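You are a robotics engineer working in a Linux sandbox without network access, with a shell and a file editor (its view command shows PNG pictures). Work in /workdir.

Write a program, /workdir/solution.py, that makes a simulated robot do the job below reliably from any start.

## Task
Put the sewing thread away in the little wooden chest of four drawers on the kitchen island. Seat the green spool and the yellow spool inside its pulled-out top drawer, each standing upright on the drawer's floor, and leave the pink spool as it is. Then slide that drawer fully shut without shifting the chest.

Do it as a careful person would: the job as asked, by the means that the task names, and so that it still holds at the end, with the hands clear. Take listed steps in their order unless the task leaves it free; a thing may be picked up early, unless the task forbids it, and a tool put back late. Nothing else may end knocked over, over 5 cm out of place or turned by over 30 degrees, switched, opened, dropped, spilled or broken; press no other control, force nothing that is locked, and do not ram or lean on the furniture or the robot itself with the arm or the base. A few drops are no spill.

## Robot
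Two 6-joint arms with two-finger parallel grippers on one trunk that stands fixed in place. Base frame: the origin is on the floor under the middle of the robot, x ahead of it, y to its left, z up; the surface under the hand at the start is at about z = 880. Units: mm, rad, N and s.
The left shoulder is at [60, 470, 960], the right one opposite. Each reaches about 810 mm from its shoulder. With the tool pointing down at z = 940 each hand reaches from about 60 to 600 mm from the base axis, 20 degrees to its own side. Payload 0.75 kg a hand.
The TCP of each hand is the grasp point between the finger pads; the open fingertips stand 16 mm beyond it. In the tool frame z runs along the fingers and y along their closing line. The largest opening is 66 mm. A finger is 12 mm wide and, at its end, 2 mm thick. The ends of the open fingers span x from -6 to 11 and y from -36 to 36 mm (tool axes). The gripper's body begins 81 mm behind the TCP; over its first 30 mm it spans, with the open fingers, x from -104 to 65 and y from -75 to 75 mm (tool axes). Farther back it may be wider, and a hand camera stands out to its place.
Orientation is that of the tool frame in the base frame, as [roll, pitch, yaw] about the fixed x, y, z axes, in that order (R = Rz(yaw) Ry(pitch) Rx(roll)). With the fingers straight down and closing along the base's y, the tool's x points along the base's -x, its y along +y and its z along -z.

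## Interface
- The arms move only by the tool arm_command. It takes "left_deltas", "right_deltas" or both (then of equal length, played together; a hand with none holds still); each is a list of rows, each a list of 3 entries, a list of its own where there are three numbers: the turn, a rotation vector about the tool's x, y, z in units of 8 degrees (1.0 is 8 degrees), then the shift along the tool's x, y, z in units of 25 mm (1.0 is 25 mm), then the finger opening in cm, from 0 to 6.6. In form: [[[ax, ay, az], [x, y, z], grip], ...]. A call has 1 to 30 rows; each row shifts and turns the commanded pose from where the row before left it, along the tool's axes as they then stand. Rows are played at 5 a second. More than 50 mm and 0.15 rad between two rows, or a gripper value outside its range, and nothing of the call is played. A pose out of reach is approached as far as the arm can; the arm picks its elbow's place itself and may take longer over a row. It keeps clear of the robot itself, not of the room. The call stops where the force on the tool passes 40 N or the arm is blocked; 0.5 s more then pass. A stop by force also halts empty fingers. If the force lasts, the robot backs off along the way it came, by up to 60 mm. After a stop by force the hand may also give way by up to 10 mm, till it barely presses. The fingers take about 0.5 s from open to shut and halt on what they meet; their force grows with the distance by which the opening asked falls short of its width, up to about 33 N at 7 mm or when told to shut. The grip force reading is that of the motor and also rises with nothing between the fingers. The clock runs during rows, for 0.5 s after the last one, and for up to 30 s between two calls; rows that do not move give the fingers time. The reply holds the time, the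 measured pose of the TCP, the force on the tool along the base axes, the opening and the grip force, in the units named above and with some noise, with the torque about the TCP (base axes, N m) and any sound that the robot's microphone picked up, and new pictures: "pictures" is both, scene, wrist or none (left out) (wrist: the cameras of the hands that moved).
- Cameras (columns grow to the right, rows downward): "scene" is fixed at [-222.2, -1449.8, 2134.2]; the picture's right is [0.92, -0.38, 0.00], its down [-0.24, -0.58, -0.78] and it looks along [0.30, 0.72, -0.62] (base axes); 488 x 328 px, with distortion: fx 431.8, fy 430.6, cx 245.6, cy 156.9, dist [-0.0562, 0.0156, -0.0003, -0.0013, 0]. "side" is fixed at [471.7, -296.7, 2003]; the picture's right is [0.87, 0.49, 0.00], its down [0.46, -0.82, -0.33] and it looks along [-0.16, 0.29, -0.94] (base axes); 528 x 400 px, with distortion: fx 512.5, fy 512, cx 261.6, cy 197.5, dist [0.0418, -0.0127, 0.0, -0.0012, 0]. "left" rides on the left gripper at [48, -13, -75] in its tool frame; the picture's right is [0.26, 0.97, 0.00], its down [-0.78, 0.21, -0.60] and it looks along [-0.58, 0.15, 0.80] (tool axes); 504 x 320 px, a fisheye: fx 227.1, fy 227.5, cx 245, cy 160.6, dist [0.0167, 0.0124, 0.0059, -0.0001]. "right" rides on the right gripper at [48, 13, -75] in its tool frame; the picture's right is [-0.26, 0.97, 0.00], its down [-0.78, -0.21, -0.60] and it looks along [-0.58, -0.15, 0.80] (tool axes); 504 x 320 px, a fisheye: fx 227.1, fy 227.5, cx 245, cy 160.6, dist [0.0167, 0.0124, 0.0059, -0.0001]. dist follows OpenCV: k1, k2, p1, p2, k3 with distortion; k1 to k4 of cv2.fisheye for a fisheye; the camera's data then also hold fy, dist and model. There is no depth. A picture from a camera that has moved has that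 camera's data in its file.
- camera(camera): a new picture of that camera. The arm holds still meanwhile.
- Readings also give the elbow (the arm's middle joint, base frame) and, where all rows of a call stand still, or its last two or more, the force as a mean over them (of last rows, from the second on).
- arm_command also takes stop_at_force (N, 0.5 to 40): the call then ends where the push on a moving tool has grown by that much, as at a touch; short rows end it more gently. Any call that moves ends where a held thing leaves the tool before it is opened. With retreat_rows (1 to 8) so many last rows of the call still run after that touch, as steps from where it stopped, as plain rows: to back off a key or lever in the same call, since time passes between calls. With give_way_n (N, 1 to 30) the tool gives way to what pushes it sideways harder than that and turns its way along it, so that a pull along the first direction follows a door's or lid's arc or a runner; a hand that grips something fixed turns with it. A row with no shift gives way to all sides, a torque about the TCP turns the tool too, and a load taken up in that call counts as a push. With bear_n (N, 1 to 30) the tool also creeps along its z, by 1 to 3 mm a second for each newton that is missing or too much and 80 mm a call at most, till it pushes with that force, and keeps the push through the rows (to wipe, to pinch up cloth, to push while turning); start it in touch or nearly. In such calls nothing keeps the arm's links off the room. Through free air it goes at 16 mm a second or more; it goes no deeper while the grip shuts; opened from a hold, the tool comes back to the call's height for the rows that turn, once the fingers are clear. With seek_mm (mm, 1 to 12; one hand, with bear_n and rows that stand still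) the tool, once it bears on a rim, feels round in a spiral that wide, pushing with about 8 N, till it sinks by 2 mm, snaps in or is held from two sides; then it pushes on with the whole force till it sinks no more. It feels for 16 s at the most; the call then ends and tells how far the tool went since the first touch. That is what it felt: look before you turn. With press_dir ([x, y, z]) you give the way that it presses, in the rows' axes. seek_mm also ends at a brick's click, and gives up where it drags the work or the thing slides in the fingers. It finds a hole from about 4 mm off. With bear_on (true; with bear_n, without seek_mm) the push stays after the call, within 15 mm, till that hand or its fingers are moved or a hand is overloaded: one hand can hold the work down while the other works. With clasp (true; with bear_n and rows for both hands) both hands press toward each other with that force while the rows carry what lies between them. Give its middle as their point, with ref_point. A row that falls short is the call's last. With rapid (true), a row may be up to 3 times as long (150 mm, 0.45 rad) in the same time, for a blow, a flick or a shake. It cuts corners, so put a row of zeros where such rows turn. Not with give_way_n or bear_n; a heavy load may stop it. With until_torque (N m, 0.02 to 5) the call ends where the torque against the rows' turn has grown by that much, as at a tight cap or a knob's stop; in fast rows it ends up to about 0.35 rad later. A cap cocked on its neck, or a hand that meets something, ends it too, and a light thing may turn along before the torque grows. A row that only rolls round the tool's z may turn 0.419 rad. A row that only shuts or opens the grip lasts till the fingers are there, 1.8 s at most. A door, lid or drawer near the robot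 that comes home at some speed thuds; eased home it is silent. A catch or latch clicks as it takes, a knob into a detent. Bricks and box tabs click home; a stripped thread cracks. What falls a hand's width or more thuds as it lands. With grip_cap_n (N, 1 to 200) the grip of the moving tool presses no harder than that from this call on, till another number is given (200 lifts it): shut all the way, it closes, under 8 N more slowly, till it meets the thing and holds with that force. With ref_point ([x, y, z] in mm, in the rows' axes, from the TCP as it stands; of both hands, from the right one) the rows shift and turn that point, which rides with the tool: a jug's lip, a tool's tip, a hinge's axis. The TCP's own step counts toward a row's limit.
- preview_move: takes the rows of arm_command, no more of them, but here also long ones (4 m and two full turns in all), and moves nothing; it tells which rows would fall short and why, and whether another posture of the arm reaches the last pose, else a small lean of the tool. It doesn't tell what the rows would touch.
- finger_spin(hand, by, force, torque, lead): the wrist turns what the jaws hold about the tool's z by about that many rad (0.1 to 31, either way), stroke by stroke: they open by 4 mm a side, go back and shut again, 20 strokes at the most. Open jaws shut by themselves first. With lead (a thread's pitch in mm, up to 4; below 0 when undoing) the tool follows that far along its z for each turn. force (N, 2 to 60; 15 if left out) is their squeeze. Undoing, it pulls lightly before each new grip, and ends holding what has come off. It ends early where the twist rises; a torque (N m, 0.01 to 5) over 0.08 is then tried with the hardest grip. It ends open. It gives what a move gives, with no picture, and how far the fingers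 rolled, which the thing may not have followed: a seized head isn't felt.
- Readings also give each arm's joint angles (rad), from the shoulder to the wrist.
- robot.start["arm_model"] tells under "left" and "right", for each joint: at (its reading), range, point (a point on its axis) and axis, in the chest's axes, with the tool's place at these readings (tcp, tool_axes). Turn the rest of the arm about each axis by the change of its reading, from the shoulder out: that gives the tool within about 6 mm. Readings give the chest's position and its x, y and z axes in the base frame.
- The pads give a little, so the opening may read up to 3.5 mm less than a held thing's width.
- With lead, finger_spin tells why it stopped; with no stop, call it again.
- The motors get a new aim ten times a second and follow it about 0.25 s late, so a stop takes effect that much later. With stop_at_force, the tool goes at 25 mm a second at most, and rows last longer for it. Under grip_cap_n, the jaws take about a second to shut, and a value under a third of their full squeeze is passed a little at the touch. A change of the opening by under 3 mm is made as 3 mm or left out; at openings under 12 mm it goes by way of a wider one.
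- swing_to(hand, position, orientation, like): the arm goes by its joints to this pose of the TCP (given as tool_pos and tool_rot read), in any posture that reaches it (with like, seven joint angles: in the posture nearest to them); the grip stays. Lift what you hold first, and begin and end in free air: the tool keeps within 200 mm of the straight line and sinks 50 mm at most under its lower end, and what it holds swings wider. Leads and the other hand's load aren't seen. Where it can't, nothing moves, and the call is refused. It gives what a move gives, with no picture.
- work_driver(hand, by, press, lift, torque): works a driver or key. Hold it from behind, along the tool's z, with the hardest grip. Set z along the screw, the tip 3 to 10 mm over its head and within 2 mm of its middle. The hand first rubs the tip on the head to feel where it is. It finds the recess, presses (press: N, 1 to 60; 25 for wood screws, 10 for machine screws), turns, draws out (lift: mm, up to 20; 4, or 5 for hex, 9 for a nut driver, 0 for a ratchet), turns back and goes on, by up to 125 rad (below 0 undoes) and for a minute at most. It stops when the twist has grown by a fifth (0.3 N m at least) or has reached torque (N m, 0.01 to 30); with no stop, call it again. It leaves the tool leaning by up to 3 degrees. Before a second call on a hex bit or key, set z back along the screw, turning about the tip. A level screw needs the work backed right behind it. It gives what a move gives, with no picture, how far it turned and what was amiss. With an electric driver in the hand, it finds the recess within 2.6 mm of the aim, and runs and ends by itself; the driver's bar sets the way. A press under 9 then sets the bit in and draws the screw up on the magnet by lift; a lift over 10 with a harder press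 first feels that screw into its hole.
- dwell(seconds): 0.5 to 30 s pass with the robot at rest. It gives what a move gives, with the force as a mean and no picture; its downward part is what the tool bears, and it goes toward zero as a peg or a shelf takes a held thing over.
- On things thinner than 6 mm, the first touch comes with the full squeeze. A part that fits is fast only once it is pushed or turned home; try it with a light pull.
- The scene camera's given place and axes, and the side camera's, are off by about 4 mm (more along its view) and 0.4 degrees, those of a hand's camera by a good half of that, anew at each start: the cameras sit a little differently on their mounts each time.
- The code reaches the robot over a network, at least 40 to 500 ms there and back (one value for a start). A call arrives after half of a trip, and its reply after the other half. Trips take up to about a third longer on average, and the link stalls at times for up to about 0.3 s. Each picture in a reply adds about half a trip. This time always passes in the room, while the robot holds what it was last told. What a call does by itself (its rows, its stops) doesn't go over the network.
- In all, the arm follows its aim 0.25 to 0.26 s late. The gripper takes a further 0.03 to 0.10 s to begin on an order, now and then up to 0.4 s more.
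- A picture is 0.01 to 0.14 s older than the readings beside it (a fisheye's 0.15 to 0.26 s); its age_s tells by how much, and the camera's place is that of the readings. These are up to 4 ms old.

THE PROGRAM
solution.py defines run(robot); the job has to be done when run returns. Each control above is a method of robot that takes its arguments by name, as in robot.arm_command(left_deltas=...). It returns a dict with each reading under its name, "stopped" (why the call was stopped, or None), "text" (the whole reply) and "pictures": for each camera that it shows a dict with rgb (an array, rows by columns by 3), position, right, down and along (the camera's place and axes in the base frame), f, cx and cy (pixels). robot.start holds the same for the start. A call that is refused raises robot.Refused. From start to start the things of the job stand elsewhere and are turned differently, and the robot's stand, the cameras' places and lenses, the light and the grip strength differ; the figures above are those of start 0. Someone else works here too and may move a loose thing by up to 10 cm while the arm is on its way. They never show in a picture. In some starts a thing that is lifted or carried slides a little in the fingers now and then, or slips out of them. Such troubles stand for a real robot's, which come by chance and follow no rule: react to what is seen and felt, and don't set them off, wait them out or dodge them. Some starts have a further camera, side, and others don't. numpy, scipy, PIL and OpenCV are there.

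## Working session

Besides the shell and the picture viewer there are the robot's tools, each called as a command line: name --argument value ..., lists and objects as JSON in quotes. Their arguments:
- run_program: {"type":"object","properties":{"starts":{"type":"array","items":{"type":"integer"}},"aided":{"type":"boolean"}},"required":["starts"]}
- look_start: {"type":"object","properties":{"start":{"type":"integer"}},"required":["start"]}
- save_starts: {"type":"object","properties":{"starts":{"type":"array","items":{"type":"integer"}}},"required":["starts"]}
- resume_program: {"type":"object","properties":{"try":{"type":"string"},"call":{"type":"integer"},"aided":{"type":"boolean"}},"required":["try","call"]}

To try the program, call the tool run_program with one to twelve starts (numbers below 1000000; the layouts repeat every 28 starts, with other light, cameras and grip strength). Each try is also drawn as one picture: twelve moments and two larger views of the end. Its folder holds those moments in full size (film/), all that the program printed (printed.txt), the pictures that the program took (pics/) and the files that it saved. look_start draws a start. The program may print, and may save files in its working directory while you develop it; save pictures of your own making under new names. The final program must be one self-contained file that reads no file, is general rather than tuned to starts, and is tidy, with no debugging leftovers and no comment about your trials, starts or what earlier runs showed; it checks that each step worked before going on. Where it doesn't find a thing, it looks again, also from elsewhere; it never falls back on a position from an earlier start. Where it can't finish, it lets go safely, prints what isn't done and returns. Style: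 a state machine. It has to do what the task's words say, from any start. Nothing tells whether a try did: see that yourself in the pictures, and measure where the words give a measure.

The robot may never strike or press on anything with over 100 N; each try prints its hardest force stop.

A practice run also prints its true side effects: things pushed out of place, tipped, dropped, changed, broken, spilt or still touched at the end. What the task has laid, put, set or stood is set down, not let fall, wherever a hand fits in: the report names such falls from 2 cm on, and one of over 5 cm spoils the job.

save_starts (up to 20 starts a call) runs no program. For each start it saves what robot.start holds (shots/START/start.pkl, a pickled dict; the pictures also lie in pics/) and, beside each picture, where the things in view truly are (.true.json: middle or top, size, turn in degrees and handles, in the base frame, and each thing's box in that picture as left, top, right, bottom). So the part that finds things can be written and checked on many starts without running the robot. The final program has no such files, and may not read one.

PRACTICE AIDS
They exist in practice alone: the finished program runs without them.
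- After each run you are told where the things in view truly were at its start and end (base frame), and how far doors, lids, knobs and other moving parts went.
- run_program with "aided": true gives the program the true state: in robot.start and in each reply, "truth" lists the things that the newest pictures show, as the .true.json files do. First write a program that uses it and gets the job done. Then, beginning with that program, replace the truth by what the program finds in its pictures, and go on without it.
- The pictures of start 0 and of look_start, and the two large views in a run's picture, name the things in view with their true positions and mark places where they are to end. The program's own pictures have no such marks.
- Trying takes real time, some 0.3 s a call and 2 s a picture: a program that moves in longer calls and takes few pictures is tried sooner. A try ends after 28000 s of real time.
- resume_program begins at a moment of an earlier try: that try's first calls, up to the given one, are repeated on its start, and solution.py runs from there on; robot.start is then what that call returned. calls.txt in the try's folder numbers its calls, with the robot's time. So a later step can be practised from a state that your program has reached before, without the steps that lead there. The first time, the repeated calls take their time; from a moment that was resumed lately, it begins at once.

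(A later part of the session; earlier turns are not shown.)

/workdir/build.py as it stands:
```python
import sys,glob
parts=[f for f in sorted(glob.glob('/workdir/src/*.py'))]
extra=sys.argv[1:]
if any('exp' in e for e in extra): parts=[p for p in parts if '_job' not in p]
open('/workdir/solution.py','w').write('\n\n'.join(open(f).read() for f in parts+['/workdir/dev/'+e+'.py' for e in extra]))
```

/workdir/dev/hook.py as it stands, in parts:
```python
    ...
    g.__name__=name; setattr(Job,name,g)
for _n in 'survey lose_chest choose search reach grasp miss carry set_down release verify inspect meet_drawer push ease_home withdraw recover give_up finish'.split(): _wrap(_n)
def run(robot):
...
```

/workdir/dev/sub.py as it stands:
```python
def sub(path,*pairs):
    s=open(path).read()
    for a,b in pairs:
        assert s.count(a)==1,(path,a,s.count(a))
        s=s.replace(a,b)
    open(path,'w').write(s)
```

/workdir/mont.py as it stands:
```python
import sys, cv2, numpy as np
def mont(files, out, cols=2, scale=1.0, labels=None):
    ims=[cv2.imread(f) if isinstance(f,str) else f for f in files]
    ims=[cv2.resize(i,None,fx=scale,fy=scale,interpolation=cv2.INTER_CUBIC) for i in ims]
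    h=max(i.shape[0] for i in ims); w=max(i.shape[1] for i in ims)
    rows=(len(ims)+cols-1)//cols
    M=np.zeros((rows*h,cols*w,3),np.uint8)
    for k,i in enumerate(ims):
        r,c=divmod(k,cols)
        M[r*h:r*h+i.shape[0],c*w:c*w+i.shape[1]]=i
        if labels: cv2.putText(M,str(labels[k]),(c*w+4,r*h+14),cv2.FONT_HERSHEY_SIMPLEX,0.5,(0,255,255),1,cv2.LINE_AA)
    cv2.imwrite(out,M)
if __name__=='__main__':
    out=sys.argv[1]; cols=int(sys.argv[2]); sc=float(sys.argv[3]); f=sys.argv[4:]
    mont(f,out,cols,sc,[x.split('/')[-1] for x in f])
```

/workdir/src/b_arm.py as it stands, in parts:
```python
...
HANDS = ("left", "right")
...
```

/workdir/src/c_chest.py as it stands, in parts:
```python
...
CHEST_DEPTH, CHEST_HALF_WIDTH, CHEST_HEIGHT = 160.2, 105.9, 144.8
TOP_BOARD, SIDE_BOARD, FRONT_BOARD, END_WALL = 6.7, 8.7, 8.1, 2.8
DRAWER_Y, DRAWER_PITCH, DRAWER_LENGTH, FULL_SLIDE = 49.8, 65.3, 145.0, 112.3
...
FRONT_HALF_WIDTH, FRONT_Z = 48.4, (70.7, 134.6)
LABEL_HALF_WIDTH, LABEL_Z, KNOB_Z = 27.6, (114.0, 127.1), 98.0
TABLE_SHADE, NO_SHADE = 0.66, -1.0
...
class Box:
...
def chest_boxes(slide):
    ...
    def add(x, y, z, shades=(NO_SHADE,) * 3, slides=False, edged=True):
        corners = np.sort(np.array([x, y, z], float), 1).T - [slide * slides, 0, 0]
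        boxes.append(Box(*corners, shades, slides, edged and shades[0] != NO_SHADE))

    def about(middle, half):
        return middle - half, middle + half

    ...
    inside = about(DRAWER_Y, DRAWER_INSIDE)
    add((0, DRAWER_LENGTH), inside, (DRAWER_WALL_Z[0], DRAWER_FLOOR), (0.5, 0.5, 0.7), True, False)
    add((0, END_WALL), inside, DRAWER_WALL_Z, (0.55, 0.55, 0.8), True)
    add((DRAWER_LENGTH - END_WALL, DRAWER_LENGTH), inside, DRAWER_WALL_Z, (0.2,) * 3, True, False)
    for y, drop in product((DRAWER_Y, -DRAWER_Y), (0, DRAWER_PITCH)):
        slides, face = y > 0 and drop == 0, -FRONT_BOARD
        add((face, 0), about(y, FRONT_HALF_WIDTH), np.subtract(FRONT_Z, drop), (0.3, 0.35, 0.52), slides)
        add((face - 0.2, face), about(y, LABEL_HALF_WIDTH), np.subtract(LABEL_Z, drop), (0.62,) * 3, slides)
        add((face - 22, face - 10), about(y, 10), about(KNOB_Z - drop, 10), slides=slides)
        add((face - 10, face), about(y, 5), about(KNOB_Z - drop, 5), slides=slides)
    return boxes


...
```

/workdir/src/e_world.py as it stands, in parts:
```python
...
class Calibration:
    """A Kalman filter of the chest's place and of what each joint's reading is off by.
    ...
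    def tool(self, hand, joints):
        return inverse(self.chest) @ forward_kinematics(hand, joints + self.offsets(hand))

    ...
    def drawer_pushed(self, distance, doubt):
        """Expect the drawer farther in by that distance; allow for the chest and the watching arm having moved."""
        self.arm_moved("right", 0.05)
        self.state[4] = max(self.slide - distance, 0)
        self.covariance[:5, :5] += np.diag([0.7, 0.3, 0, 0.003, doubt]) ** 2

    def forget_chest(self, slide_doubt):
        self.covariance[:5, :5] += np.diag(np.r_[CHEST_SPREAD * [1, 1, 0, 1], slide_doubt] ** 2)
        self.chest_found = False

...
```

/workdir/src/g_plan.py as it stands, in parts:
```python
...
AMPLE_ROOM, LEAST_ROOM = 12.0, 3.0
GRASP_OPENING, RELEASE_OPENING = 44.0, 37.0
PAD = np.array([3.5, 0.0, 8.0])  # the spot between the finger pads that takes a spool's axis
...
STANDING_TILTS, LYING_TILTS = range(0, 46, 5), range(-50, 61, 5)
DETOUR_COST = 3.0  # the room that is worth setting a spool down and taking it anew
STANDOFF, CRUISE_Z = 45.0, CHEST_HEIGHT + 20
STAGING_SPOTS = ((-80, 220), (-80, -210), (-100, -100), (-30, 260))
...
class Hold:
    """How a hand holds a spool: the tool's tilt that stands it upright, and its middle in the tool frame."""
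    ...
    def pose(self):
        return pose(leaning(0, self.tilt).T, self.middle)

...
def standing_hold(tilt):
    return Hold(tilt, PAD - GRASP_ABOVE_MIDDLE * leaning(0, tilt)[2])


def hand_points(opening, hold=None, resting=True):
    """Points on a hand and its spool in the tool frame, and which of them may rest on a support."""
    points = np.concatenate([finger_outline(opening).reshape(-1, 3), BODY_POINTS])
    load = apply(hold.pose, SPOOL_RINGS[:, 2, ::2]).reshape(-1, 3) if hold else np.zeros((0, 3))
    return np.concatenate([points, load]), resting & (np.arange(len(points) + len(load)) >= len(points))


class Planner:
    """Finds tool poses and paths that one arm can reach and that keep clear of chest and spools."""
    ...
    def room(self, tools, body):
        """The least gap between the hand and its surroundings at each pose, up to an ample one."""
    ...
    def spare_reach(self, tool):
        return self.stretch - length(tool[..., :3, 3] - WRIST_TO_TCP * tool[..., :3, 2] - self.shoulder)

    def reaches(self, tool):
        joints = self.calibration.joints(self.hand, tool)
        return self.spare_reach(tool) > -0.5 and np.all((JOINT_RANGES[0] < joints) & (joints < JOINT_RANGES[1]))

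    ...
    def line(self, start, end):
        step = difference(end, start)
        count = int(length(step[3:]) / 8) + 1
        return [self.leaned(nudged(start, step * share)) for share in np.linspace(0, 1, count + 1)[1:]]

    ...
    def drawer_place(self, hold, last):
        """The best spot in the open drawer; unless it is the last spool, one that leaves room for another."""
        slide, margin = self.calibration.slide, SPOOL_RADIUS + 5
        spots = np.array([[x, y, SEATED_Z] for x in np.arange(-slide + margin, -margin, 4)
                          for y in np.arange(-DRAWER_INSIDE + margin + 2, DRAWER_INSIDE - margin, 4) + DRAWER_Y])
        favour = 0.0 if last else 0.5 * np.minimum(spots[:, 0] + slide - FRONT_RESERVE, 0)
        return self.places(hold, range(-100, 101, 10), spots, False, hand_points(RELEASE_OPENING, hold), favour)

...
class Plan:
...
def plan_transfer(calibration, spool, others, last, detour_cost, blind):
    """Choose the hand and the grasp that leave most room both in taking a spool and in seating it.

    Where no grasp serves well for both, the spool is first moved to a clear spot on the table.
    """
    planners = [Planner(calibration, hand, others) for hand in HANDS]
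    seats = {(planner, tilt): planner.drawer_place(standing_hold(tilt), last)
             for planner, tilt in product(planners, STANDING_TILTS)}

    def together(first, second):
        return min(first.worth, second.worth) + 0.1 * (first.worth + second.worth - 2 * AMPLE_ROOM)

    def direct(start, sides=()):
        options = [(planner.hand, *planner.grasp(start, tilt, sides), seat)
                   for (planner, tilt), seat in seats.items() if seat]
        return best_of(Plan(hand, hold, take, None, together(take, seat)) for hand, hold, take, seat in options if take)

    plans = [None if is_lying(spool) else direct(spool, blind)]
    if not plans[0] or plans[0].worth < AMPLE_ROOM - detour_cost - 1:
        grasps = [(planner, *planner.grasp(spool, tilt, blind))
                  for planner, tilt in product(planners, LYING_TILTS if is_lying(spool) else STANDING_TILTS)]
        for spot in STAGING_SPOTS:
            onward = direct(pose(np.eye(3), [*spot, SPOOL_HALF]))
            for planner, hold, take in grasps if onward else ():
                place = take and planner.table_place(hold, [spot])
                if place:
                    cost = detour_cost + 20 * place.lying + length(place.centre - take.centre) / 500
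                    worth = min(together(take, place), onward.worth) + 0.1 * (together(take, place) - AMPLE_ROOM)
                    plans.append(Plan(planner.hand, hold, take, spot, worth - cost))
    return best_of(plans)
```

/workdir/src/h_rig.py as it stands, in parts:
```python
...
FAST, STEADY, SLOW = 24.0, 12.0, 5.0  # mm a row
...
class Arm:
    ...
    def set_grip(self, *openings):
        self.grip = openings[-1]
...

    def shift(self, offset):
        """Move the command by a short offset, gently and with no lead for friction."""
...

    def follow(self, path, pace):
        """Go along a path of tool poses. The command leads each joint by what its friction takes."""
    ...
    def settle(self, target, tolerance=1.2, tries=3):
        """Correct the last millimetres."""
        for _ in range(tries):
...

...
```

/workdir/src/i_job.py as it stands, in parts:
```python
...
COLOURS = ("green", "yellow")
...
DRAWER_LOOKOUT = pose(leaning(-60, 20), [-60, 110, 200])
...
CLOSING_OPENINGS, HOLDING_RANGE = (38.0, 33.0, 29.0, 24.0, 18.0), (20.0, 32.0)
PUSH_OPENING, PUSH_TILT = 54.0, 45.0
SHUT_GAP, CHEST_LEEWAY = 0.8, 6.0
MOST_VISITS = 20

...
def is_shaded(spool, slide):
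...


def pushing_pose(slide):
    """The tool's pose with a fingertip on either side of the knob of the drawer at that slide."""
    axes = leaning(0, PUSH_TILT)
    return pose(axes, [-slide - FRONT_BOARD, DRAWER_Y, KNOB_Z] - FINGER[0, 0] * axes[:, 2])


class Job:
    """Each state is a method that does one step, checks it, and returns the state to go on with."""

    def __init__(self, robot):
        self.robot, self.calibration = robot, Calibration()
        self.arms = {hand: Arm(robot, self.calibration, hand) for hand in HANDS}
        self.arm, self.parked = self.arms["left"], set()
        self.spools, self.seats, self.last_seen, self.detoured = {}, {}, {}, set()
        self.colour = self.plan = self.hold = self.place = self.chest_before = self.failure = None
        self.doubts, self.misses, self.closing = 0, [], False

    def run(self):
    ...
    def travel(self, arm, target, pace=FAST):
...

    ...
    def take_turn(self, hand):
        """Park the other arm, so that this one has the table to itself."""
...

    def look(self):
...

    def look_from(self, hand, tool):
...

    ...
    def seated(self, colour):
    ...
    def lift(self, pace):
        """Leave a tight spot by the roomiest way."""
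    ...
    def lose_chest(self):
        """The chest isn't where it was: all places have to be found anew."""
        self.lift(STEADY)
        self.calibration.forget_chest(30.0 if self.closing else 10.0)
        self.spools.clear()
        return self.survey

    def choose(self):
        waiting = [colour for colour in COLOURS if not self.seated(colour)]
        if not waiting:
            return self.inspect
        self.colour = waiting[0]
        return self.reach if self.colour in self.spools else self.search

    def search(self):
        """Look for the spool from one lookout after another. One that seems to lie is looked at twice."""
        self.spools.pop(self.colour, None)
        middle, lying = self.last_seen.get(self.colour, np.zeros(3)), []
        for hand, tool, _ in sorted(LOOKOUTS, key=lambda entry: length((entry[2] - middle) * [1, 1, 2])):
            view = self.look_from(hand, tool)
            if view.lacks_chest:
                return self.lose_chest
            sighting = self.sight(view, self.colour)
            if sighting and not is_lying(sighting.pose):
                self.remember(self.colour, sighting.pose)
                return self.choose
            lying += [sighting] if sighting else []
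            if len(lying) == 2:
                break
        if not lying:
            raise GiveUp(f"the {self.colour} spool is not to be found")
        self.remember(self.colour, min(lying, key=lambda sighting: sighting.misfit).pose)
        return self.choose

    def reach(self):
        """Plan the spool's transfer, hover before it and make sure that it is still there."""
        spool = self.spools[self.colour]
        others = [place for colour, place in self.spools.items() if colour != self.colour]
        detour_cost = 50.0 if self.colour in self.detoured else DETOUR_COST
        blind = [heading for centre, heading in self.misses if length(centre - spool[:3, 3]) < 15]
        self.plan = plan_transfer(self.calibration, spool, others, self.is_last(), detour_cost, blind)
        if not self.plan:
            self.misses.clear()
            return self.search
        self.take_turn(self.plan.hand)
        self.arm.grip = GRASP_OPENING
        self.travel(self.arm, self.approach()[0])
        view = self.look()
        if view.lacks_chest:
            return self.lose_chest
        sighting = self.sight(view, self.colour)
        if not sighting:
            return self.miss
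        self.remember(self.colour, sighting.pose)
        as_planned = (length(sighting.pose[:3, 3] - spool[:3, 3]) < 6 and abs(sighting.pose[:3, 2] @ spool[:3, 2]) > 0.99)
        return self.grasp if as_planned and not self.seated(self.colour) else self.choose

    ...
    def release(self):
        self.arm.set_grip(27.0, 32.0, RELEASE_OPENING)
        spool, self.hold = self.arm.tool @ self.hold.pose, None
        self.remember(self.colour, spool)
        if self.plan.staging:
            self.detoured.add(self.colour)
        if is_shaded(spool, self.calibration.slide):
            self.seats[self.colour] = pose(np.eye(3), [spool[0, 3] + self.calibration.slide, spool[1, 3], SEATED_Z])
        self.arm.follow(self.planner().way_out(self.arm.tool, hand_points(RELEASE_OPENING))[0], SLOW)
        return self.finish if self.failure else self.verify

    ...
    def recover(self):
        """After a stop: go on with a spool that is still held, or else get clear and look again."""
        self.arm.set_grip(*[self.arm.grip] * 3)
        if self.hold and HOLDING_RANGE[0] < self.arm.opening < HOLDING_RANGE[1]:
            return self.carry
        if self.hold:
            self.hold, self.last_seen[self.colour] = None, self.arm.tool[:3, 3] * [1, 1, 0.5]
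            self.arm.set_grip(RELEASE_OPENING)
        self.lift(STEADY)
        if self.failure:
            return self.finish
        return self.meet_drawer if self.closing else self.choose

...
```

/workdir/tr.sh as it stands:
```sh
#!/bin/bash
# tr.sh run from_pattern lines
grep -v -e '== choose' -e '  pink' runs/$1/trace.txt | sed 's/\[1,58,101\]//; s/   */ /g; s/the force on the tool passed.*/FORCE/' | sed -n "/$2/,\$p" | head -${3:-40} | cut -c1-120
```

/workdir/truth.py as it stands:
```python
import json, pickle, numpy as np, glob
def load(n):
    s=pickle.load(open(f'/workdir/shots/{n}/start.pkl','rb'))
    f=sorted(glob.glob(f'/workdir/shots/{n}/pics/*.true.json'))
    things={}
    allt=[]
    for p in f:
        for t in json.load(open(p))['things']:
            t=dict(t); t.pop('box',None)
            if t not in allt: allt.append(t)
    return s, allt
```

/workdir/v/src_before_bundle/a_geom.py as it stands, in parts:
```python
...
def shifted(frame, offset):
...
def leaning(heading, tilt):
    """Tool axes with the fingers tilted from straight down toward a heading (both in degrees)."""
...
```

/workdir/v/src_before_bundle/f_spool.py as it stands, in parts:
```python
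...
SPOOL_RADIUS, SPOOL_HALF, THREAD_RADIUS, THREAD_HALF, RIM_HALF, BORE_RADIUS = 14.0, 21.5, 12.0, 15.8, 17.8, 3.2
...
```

```bash
cd /workdir && python3 dev/summ.py 013 | sed 's/v[0-9]*:[a-z_]*:no([0-9/]*) *//g'; ./tr.sh 013_start1030 '== reach yellow' 32
```

```text
start1028 min 0.55 meet v27 h14.4,-0.1,19.2/28 h5.3,-0.2,19.7/2 | 
start1029 min 0.56 reac v15 h6.7,-0.1,15.8/22 h2.4,-0.1,15.5/-2 | 
start1030 min 0.39 sear v26 h9.9,-0.3,13.9/31 | 
start1031 min 0.63 reac v4 h8.1,-0.1,17.0/23 h8.5,-0.2,19.4/12 | 
start1032 min 0.59 sear v23 h10.6,-0.1,16.4/10 h8.3,-0.0,20.8/27 h9.9,0.3,13.3/36 h3.0,0.1,17.2/-3 | v28:SLID[9.5,0.3,15.2,36.0]->[10.0,0.3,12.3,34.0] v52:with: v52 c147 r ok 365/450 s-0.4 [66,33,101] [48,65,101] [114,58,101] slid
start1033 min 0.52 reac v4 h7.7,0.0,14.4/23 h5.0,0.0,19.0/-3 | 
start1034 min 0.64 set_ v16 h6.7,-0.1,16.3/27 h7.5,0.1,18.2/11 | 
start1035 min 0.59 set_ v16 h8.1,-0.2,16.0/23 h8.2,0.2,16.2/30 h3.5,-0.1,17.7/-2 | 
== reach yellow c44
 move c45 r [-190. -340. 250.] err [-1.8 -2.6 -1.7] 0.7
 move c46 l [-106. 121. 86.] err [ 1.2 3.1 -0.6] 0.7
 v15 c47 l ok 80/123 s112.4 [-49,57,101] [-95,61,21] 
 yellow [-106.2 108.2 21.3] 1.08 -0.08
 plan left tilt 30 h-90 room 12.0 (-80, 220) worth 4.2
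== grasp yellow c47
 move c48 l [-106. 124. 86.] err [ 0. -0.8 -1. ] 0.2
 move c49 l [-106. 114. 56.] err [ 0.4 -0.9 -0.1] 0.4
 move c50 l [-106. 109. 41.] err [-0.7 1.2 -0.3] 0.1
 move c51 l [-106. 109. 41.] err [ 1.8 -1.8 0.9] 0.3
 move c52 l [-106. 109. 41.] err [-0.9 -1.1 -1.8] 0.4
 v16 c53 l no 13/44 s112.4 [-49,57,101] [-83,10,21] 
 yellow [-81.8 8.3 21.1] 1.10 -0.10
== miss yellow c53
 move c54 l [-107. 123. 84.] err [0.4 0.3 0.1] 0.5
 move c55 l [-107. 123. 183.] err [-1.8 0.7 1.1] 0.2
== search yellow c55
 move c56 l [-150. 110. 260.] err [ 0.5 -0.6 2.6] 0.2
 v17 c58 l ok 320/382 s112.4 [-49,57,101] [-83,10,21] 
 move c59 l [-110. 190. 100.] err [ 0.9 -1.4 -5.1] 0.5
 v18 c60 l ok 208/333 s112.4 [-49,57,101] [-83,10,21] 
 yellow [-82.5 21.1 21.3] 0.76 0.24
== reach yellow c60
== search yellow c60
 move c61 l [-190. 340. 250.] err [-1.1 1.9 2.3] 1.3
 move c62 r [-110. -130. 100.] err [-1.6 -2.6 -0.1] 0.5
 v19 c64 r ok 173/323 s112.5 [-49,57,101] [-83,10,21] 
 yellow [-83. 7. 21.4] 0.78 0.23
== reach yellow c64
== search yellow c64
 move c65 r [-110. -130. 100.] err [ 0.9 -1.6 -1.9] 0.6
```

```bash
cd /workdir && cat > dev/t36.py <<'E'
# map of the best room for a standing spool on the table
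import lib
from lib import *
from multiprocessing import Pool
XS,YS=np.arange(-150,171,10),np.arange(-190,191,10)
def rooms(a):
    o,fam,slide=a; C=Calibration(); C.state[:2]=o; C.state[4]=slide
    G=np.array([[x,y,SPOOL_HALF] for x in XS for y in YS]); best=np.full(len(G),-1.)
    for hand in HANDS:
        P=Planner(C,hand,[])
        for tilt,above,padz,op in fam:
            hold=Hold(tilt,np.array([3.5,0,padz])-above*leaning(0,tilt)[2]); body=hand_points(op)
            for h in range(-120,121,10):
                T=np.tile(hold.tool(h,np.zeros(3)),(len(G),1,1)); T[:,:3,3]+=G
                k=np.nonzero((P.spare_reach(T)>0)&(best<9))[0]
                if len(k)==0: continue
                r=np.concatenate([P.room(T[c],body) for c in np.array_split(k,len(k)//20+1)])
                for i,x in zip(k,r):
                    if x>best[i] and x>2 and P.reaches(T[i]): best[i]=x
    return best.reshape(len(XS),len(YS))
def blocked(x,y):
    return (-22<x<175 and abs(y)<120) or any(np.hypot(x+24,y-s*50)<22 for s in(-1,1))
def show(Ms):
    for i in range(len(XS)-1,-1,-1):
        if -10<XS[i]<160 and XS[i]%30: continue
        print('%4d '%XS[i]+'  '.join(''.join(' ' if blocked(XS[i],y) else '.' if r>=9 else '#' if r<3 else str(int(r)) for y,r in list(zip(YS,M[i]))[::-1]) for M in Ms))
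if __name__=='__main__':
    base=[(t,11,8,44) for t in range(0,46,5)]
    ext=base+[(t,a,11,38) for t,a in((0,11),(10,11),(20,11),(30,11),(40,11),(50,11),(55,11),(60,11),(50,0),(55,0),(45,0),(45,-8),(50,-8))]
    with Pool(2) as p: R=p.map(rooms,[((420,0),base,112),((420,0),ext,112),((470,-50),base,112),((470,-50),ext,112)],1)
    pickle.dump(R,open('/workdir/v/maps.pkl','wb')); show(R[:2]); show(R[2:])
E
cd dev; export OMP_NUM_THREADS=1 OPENBLAS_NUM_THREADS=1; time python3 t36.py
```

```text
 170 .......5                       5.......  .......7                       7.......
 160 .......6                       6.......  .......8                       8.......
 150 .......6                       6.......  .......8                       8.......
 120 .......7                       7.......  .......8                       8.......
  90 .......7                       7.......  .......8                       8.......
  60 .......7                       7.......  .......8                       8.......
  30 .......7                       7.......  .......8                       8.......
   0 ........                       ........  ........                       ........
 -10 ........                       ........  ........                       ........
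 -20 ........                       ........  ........                       ........
 -30 ........6###     #####     38..........  .........6##     #####     5...........
 -40 .........4###   #######   .............  ..........7##   #######   .............
 -50 ..........###############..............  ...........8########6336...............
 -60 ..........8##########378...............  ............6#######7..................
 -70 ..........###########5.................  ...........8#######55..................
 -80 ..........3#########77.................  ...........84#####5....................
 -90 ..........#########3...................  ...........853#3556....................
-100 ..........66#####667...................  .............464.......................
-110 ............3####......................  .......................................
-120 ...........8#5.5#7.....................  .......................................
-130 .......................................  .......................................
-140 .......................................  .......................................
-150 .......................................  .......................................
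 170 ......##                       #8......  .......#                       4.......
 160 ......4#                       #.......  .......#                       4.......
 150 ......7#                       #.......  .......4                       7.......
 120 .......#                       6.......  .......7                       8.......
  90 .......6                       7.......  .......8                       8.......
  60 .......6                       7.......  .......8                       8.......
  30 .......7                       7.......  .......8                       8.......
   0 ........                       ........  ........                       ........
 -10 ........                       ........  ........                       ........
 -20 ........                       ........  ........                       ........
 -30 ........6###     #####     38..........  .........6##     #####     5...........
 -40 .........4###   #######   .............  ..........7##   #######   .............
 -50 ..........###############..............  ...........8#########336...............
 -60 ..........8##########348...............  ............6######5.8.................
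 -70 ..........###########8.................  ...........8#######5...................
 -80 ..........3#########77.................  ...........84#####5....................
 -90 ..........#########3...................  ...........853#3556....................
-100 ..........66#####667...................  .............464.......................
-110 ............3####......................  .......................................
-120 ...........8#5.5#7.....................  .......................................
-130 .......................................  .......................................
-140 .......................................  .......................................
-150 .......................................  .......................................
real	0m32.079s
user	0m52.660s
sys	0m0.090s
```

```bash
cd /workdir/dev; export OMP_NUM_THREADS=1 OPENBLAS_NUM_THREADS=1; cat > t37.py <<'E'
from t36 import *
import t36
base=[(t,11,8,44) for t in range(0,46,5)]
ext=[(t,11,8,44) for t in range(0,61,5)]
ext2=[(t,11,8,39) for t in range(0,61,5)]
with Pool(2) as p: R=p.map(rooms,[((470,-50),f,s) for s in(15,112) for f in(base,ext,ext2)],1)
for M in(R[:3],R[3:]):
    for i in range(len(XS)-1,-1,-1):
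        if -130<XS[i]<-20: print('%4d '%XS[i]+'  '.join(''.join(' ' if blocked(XS[i],y) else '.' if r>=9 else '#' if r<3 else str(int(r)) for y,r in list(zip(YS,m[i]))[::-1][5:-5]) for m in M))
E
python3 t37.py; cd ..; python3 - <<'E'
import cv2
a=cv2.imread('runs/012_start45/fit38.jpg'); b=cv2.imread('runs/013_start1030/fit19.jpg'); cv2.imwrite('v/m.png',cv2.resize(cv2.hconcat([a,b]),None,fx=.7,fy=.7,interpolation=cv2.INTER_AREA))
E
```

```text
 -30 .....83     ##8##     38.....  .....83     #383#     38.....  .....7#     #6.4#     38.....
 -40 ........   ....567   ........  ........   .......   ........  ........   .....88   ........
 -50 .............................  .............................  .............................
 -60 .............................  .............................  .............................
 -70 .............................  .............................  .............................
 -80 .............................  .............................  .............................
 -90 .............................  .............................  .............................
-100 .............................  .............................  .............................
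-110 .............................  .............................  .............................
-120 .............................  .............................  .............................
 -30 ...6###     #####     38.....  ....4##     #####     38.....  ....3##     #####     38.....
 -40 ....4###   #######   ........  ....74##   #######   ........  ....86##   #######   ........
 -50 .....###############.........  ......4###########38.........  ......5###########47.........
 -60 .....8##########348..........  .......3#######857...........  .......3######4.7............
 -70 .....###########8............  ......4#######4..............  ......5#######4..............
 -80 .....3#########77............  ......53#####4...............  ......5######5...............
 -90 .....#########3..............  ......433##334...............  ......5######5...............
-100 .....66#####667..............  ........333..................  ........333..................
-110 .......3####.................  ........7.8..................  ........7.6..................
-120 ......8#5.5#7................  .............................  .............................
```

View /workdir/v/m.png

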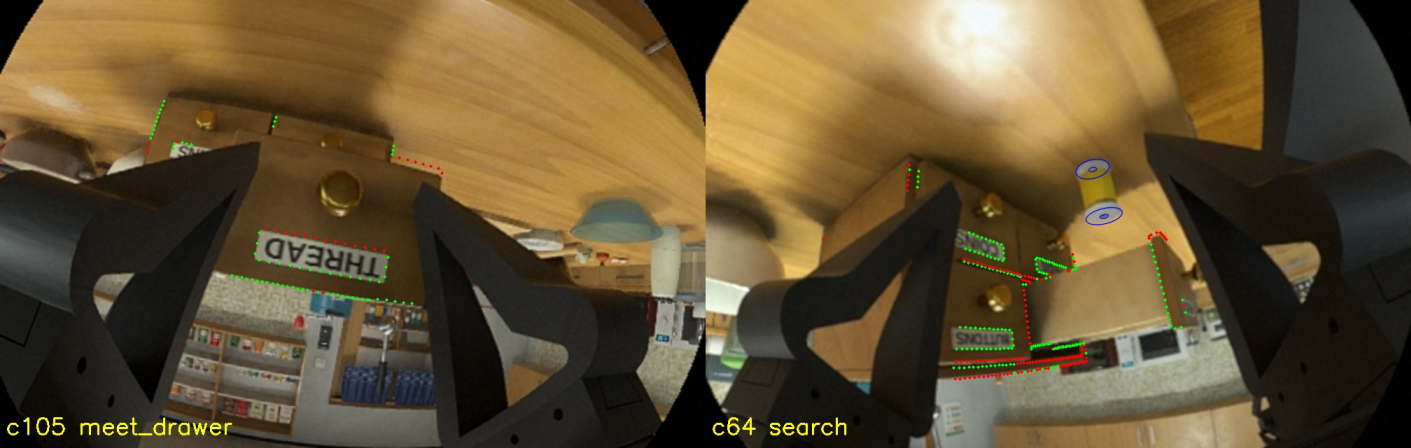

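```bash
cd /workdir; python3 - <<'E'
from truth import load
s,th=load(22)
for t in th:
    if t['name']=='thread drawer': print(t)
E
python3 - <<'E'
import cv2,pickle
log,D=pickle.load(open('/workdir/runs/013_start1030/log.pkl','rb'))
im=log[64][2]['pictures']['right']['rgb'][...,::-1]
cv2.imwrite('/workdir/v/m.png',cv2.resize(im[125:245,170:360],None,fx=5,fy=5,interpolation=cv2.INTER_CUBIC))
E
```

```text
{'name': 'thread drawer', 'top': [431.0, 50.0, 959.0], 'size': [78.0, 138.0], 'yaw': -90.0}
{'name': 'thread drawer', 'centre': [407.0, 50.0, 976.0], 'handles': [[334.0, 50.0, 978.0]], 'moves': 'slides', 'axis': [-1.0, 0.0, 0.0], 'now': 112.0, 'shut_open': [0.0, 112.0]}
```

View /workdir/v/m.png

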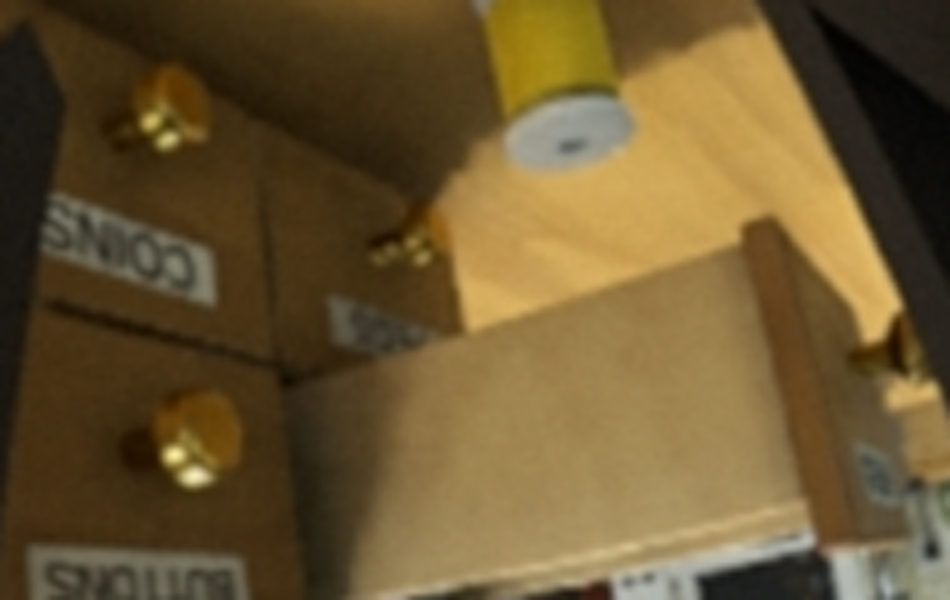

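```bash
cd /workdir && python3 - <<'E'
import sys; sys.path.insert(0,'dev')
from sub import sub
sub('src/c_chest.py',
 ("LABEL_HALF_WIDTH, LABEL_Z, KNOB_Z = 27.6, (114.0, 127.1), 98.0","LABEL_HALF_WIDTH, LABEL_Z, KNOB_Z, KNOB_OUT = 27.6, (114.0, 127.1), 98.0, 16.0"),
 ("add((face - 22, face - 10), about(y, 10)","add(about(face - KNOB_OUT, 6), about(y, 10)"),
 ("add((face - 10, face), about(y, 5)","add((face - KNOB_OUT, face), about(y, 5)"))
sub('src/g_plan.py',
 ("STANDOFF, CRUISE_Z","OPEN_SLIDE = FULL_SLIDE - 15  # the least that leaves room to seat the spools\nSTANDOFF, CRUISE_Z"),
 ('''    Where no grasp serves well for both, the spool is first moved to a clear spot on the table.
''','''    Where no grasp serves well for both, or the drawer isn't open, the spool first goes to a clear spot on the table.
'''),
 ('''    planners = [Planner(calibration, hand, others) for hand in HANDS]
    seats = {(planner, tilt): planner.drawer_place(standing_hold(tilt), last)
             for planner, tilt in product(planners, STANDING_TILTS)}
''','''    planners, is_open = [Planner(calibration, hand, others) for hand in HANDS], calibration.slide > OPEN_SLIDE
    seats = {(planner, tilt): planner.drawer_place(standing_hold(tilt), last)
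             for planner, tilt in product(planners, STANDING_TILTS) if is_open}
'''),
 ('''            for planner, hold, take in grasps if onward else ():
''','''            for planner, hold, take in grasps if onward or not is_open else ():
'''),
 ('''                    worth = min(together(take, place), onward.worth) + 0.1 * (together(take, place) - AMPLE_ROOM)
''','''                    worth = together(take, place)
                    worth = min(worth, onward.worth if onward else worth) + 0.1 * (worth - AMPLE_ROOM)
'''))
sub('src/i_job.py',
 ("PUSH_OPENING, PUSH_TILT = 54.0, 45.0\n","PUSH_OPENING, PUSH_TILT = 54.0, 45.0\nKNOB_OPENINGS, TUCKED_SLIDE = (40.0, 30.0, 25.0, 21.0, 17.0, 13.0), 16.0\n"),
 ('''class Job:''','''def knob_pose(slide):
    """The tool's pose with that knob between its pads."""
    axes = leaning(0, PUSH_TILT)
    return pose(axes, [-slide - FRONT_BOARD - KNOB_OUT, DRAWER_Y, KNOB_Z] - axes @ PAD)


class Job:'''),
 ("        self.doubts, self.misses, self.closing = 0, [], False\n","        self.doubts, self.misses, self.uncovering, self.closing = 0, [], False, False\n"),
 ("        self.spools.clear()\n","        self.spools.clear()\n        self.uncovering = False\n"),
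 ('''        waiting = [colour for colour in COLOURS if not self.seated(colour)]
''','''        if self.uncovering == (self.calibration.slide > (2 * TUCKED_SLIDE if self.uncovering else OPEN_SLIDE)):
            return self.work_drawer
        waiting = [colour for colour in COLOURS if not self.seated(colour)]
'''),
 ('''            self.misses.clear()
            return self.search
''','''            self.misses.clear()
            if is_overhung(spool) and not (blind or self.uncovering):
                self.uncovering = True
                return self.choose
            return self.search
'''),
 ('''def pushing_pose(''','''def is_overhung(spool):
    x, y, z = spool[:3, 3]
    return -FULL_SLIDE - 50 < x < 0 and abs(y) < CHEST_HALF_WIDTH + 30 and z < FRONT_Z[0]


def pushing_pose('''),
 ('''    def search(self):''','''    def work_drawer(self):
        """Slide the drawer by its knob: in, to uncover a spool that is out of reach under it, or out again."""
        self.take_turn("left")
        self.arm.grip, before = PUSH_OPENING, self.calibration.slide
        self.travel(self.arm, knob_pose(before + 35))
        if not self.look().shows_chest:
            return self.lose_chest
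        self.arm.follow(self.planner().line(self.arm.tool, knob_pose(self.calibration.slide)), SLOW)
        self.arm.settle(knob_pose(self.calibration.slide))
        self.arm.set_grip(*KNOB_OPENINGS)
        start, goal = self.arm.tool, TUCKED_SLIDE if self.uncovering else FULL_SLIDE - 1
        try:
            self.arm.follow(self.planner().line(start, shifted(start, [self.calibration.slide - goal, 0, 0])), SLOW)
        finally:
            self.calibration.drawer_pushed(self.arm.tool[0, 3] - start[0, 3], 5.0)
            for colour, spool in self.spools.items():
                self.spools[colour] = shifted(spool, [is_shaded(spool, before) * (before - self.calibration.slide), 0, 0])
        self.arm.set_grip(30.0, PUSH_OPENING)
        self.arm.shift(np.array([-35.0, 0, 0]))
        return self.choose if self.look_from("left", DRAWER_LOOKOUT).shows_drawer else self.lose_chest

    def search(self):'''),
 ('''        spool, self.hold = self.arm.tool @ self.hold.pose, None
''','''        spool, self.hold, self.uncovering = self.arm.tool @ self.hold.pose, None, False
'''),
 ('''            self.arm.set_grip(RELEASE_OPENING)
        self.lift(STEADY)
''','''        self.arm.set_grip(max(self.arm.grip, RELEASE_OPENING))
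        self.lift(STEADY)
'''),
 ('''        self.calibration.forget_chest(30.0 if self.closing else 10.0)''','''        self.calibration.forget_chest(10.0 if self.calibration.slide > OPEN_SLIDE else 30.0)'''),
 ('''        if self.uncovering == (self.calibration.slide > (2 * TUCKED_SLIDE if self.uncovering else OPEN_SLIDE)):
''','''        slide = self.calibration.slide
        if slide > 2 * TUCKED_SLIDE if self.uncovering else slide < OPEN_SLIDE:
'''))
sub('dev/hook.py',("choose search","choose work_drawer search"))
E
python3 build.py hook && python3 -c "import solution"
```

```text
(no output)
```

run_program --starts '[1030]' --aided true

```text
start 1030: the program ran to its end; ended at 215 s after 136 calls; force stops 0; side effects: none; picture: runs/014_start1030/film.png
truly, at the start (base frame, mm): thread spool middle [377.0, -41.0, 901.0], turned 117.0 degrees; thread drawer top [431.0, 50.0, 959.0], turned -90.0 degrees; thread spool middle [364.0, 107.0, 901.0], turned 177.0 degrees; thread drawer middle [407.0, 50.0, 976.0], slid to 112.0 (shut 0.0, open 112.0); thread spool middle [471.0, 58.0, 981.0], turned 180.0 degrees; buttons drawer middle [519.0, -50.0, 976.0], slid to 0.0 (shut 0.0, open 112.0); pegs drawer middle [519.0, 50.0, 911.0], slid to 0.0 (shut 0.0, open 112.0); coins drawer middle [519.0, -50.0, 911.0], slid to 0.0 (shut 0.0, open 112.0); little sewing chest middle [550.0, 0.0, 953.0], turned -90.0 degrees; ice dish middle [450.0, 400.0, 898.0], turned 90.0 degrees; seasoning top drawer middle [438.0, 220.0, 729.0], slid to 0.0 (shut 0.0, open 276.0); tableware top drawer middle [440.0, -220.0, 748.0], slid to 0.0 (shut 0.0, open 276.0); white radish piece middle [450.0, 550.0, 930.0], turned 90.0 degrees
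truly, at the end (base frame, mm): thread spool middle [528.0, 39.0, 981.0], turned 95.0 degrees; thread spool middle [494.0, 48.0, 981.0], turned -82.0 degrees; thread drawer middle [519.0, 50.0, 976.0], slid to 0.0 (shut 0.0, open 112.0); ice dish middle [450.0, 400.0, 898.0], turned 90.0 degrees; white radish piece middle [450.0, 550.0, 930.0], turned 90.0 degrees; vacuum pump middle [438.0, 700.0, 1039.0], slid to -0.0 (shut 0.0, open 34.0); buttons drawer middle [519.0, -50.0, 976.0], slid to 0.0 (shut 0.0, open 112.0); vacuum keeper lid middle [453.0, 700.0, 975.0], turned to -0.0 degrees (shut 0.0, open 100.0); tableware top drawer middle [440.0, -220.0, 748.0], slid to 0.0 (shut 0.0, open 276.0); coins drawer middle [519.0, -50.0, 911.0], slid to 0.0 (shut 0.0, open 112.0); pegs drawer middle [519.0, 50.0, 911.0], slid to 0.0 (shut 0.0, open 112.0); thread spool middle [583.0, 58.0, 981.0], turned 180.0 degrees
truly, parts that move: thread drawer slides from 0 (shut) to 112 (open) mm: 112 at the start, -0 to 112 on the way, 0 at the end; buttons drawer slides from 0 (shut) to 112 (open) mm: 0 at the start, 0 to 0 on the way, 0 at the end; pegs drawer slides from 0 (shut) to 112 (open) mm: 0 at the start, 0 to 0 on the way, 0 at the end; coins drawer slides from 0 (shut) to 112 (open) mm: 0 at the start, 0 to 0 on the way, 0 at the end; seasoning top drawer slides from 0 (shut) to 276 (open) mm: 0 at the start, 0 to 0 on the way, 0 at the end; tableware top drawer slides from 0 (shut) to 276 (open) mm: 0 at the start, 0 to 0 on the way, 0 at the end; tableware second drawer slides from 0 (shut) to 276 (open) mm: 0 at the start, 0 to 0 on the way, 0 at the end; vacuum pump slides from 0 (shut) to 34 (open) mm: -0 at the start, -0 to -0 on the way, -0 at the end
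Done: both spools stand in the drawer, and it is shut.
surv reac miss sear reac gras carr set_ rele veri reac gras carr set_ rele veri reac gras carr set_ carr set_ rele veri insp meet push ease ease ease with fini
```

```bash
cd /workdir && cat > dev/tuck.py <<'E'
# development: pretends that a spool near the drawer is out of reach, to practise working the drawer
_pt=plan_transfer; _TUCK=[]
def plan_transfer(calibration,spool,*a):
    if is_overhung(spool) and calibration.slide>OPEN_SLIDE and not _TUCK and not a[-1]:
        _TUCK.append(1); return None
    return _pt(calibration,spool,*a)
E
python3 build.py hook tuck && python3 -c "import solution"; ./tr.sh 014_start1030 '== grasp yellow' 60 | grep -v move | cut -c1-100
```

```text
== grasp yellow c53
 v16 c59 l ok 43/77 s112.3 [-54,39,101] [-106,107,21] 
 yellow [-106.4 106.9 21.1] 1.13 -0.12
 v17 c62 l no 23/29 s112.3 [-54,39,101] [-105,107,22] 
 held [-104.7 105.7 22. ] t5 in tool [10.6 -0. 17.5] 30 0.95 0.06 op 24.9
== carry yellow c62
 place h -30 [-80. 220. 21.5] room 12.0 spare 227
== set_down yellow c65
 v18 c66 l ok 179/211 s112.3 [-54,39,101] [-79,222,186]t5 
 held [-81.4 220.9 186.7] t1 in tool [10.9 0. 16.6] 31 0.96 0.04 op 24.8
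 v19 c68 l ok 57/61 s112.3 [-54,39,101] [-79,221,72]t5 
 held [-80.2 221.4 73.1] t1 in tool [10.9 0. 16.8] 31 0.96 0.04 op 24.8
 v20 c70 l ok 52/53 s112.3 [-54,39,101] [-79,220,37]t5 
 held [-80.1 219.9 38.8] t1 in tool [10.9 0. 16.7] 31 0.96 0.04 op 24.8
 v21 c72 l ok 52/53 s112.3 [-54,39,101] [-79,220,25]t5 
 held [-79.7 220.4 27.1] t1 in tool [10.7 0. 16.9] 31 0.96 0.04 op 24.8
 v22 c74 l ok 51/54 s112.3 [-54,39,101] [-79,220,23]t5 
 held [-80. 220.1 23.8] t1 in tool [10.7 0. 17. ] 31 0.96 0.04 op 24.8
 v23 c76 l ok 52/54 s112.3 [-54,39,101] [-79,220,23]t5 
 held [-79.7 220.2 23.7] t1 in tool [10.8 0. 16.9] 31 0.96 0.04 op 24.8
== release yellow c76
== verify yellow c78
 v24 c80 l ok 66/66 s112.3 [-54,39,101] [-81,222,21] 
 bore [-53.8 37.7 101. ] NONE
 yellow [-83.1 221.8 21.4] 1.12 -0.12
== reach yellow c80
 v25 c82 l ok 69/71 s112.3 [-54,39,101] [-81,222,21] 
 yellow [-82.9 222.3 21.5] 1.12 -0.09
 plan left tilt 10 h-40 room 12.0 None worth 4.8
== grasp yellow c82
 v26 c86 l ok 40/49 s112.3 [-54,39,101] [-81,222,21] 
 yellow [-82.7 221.7 21.4] 1.14 -0.13
 v27 c88 l no 16/16 s112.3 [-54,39,101] [-83,220,22]t1 
 held [-83.1 219.9 22.1] t2 in tool [ 3.5 0.1 15.9] 8 0.96 0.05 op 23.0
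== carry yellow c88
 place h -90 [-69.3 69.7 101. ] room 6.3 spare 14
== set_down yellow c91
 v28 c92 l ok 217/289 s112.3 [-54,39,101] [-69,70,190]t8 
```

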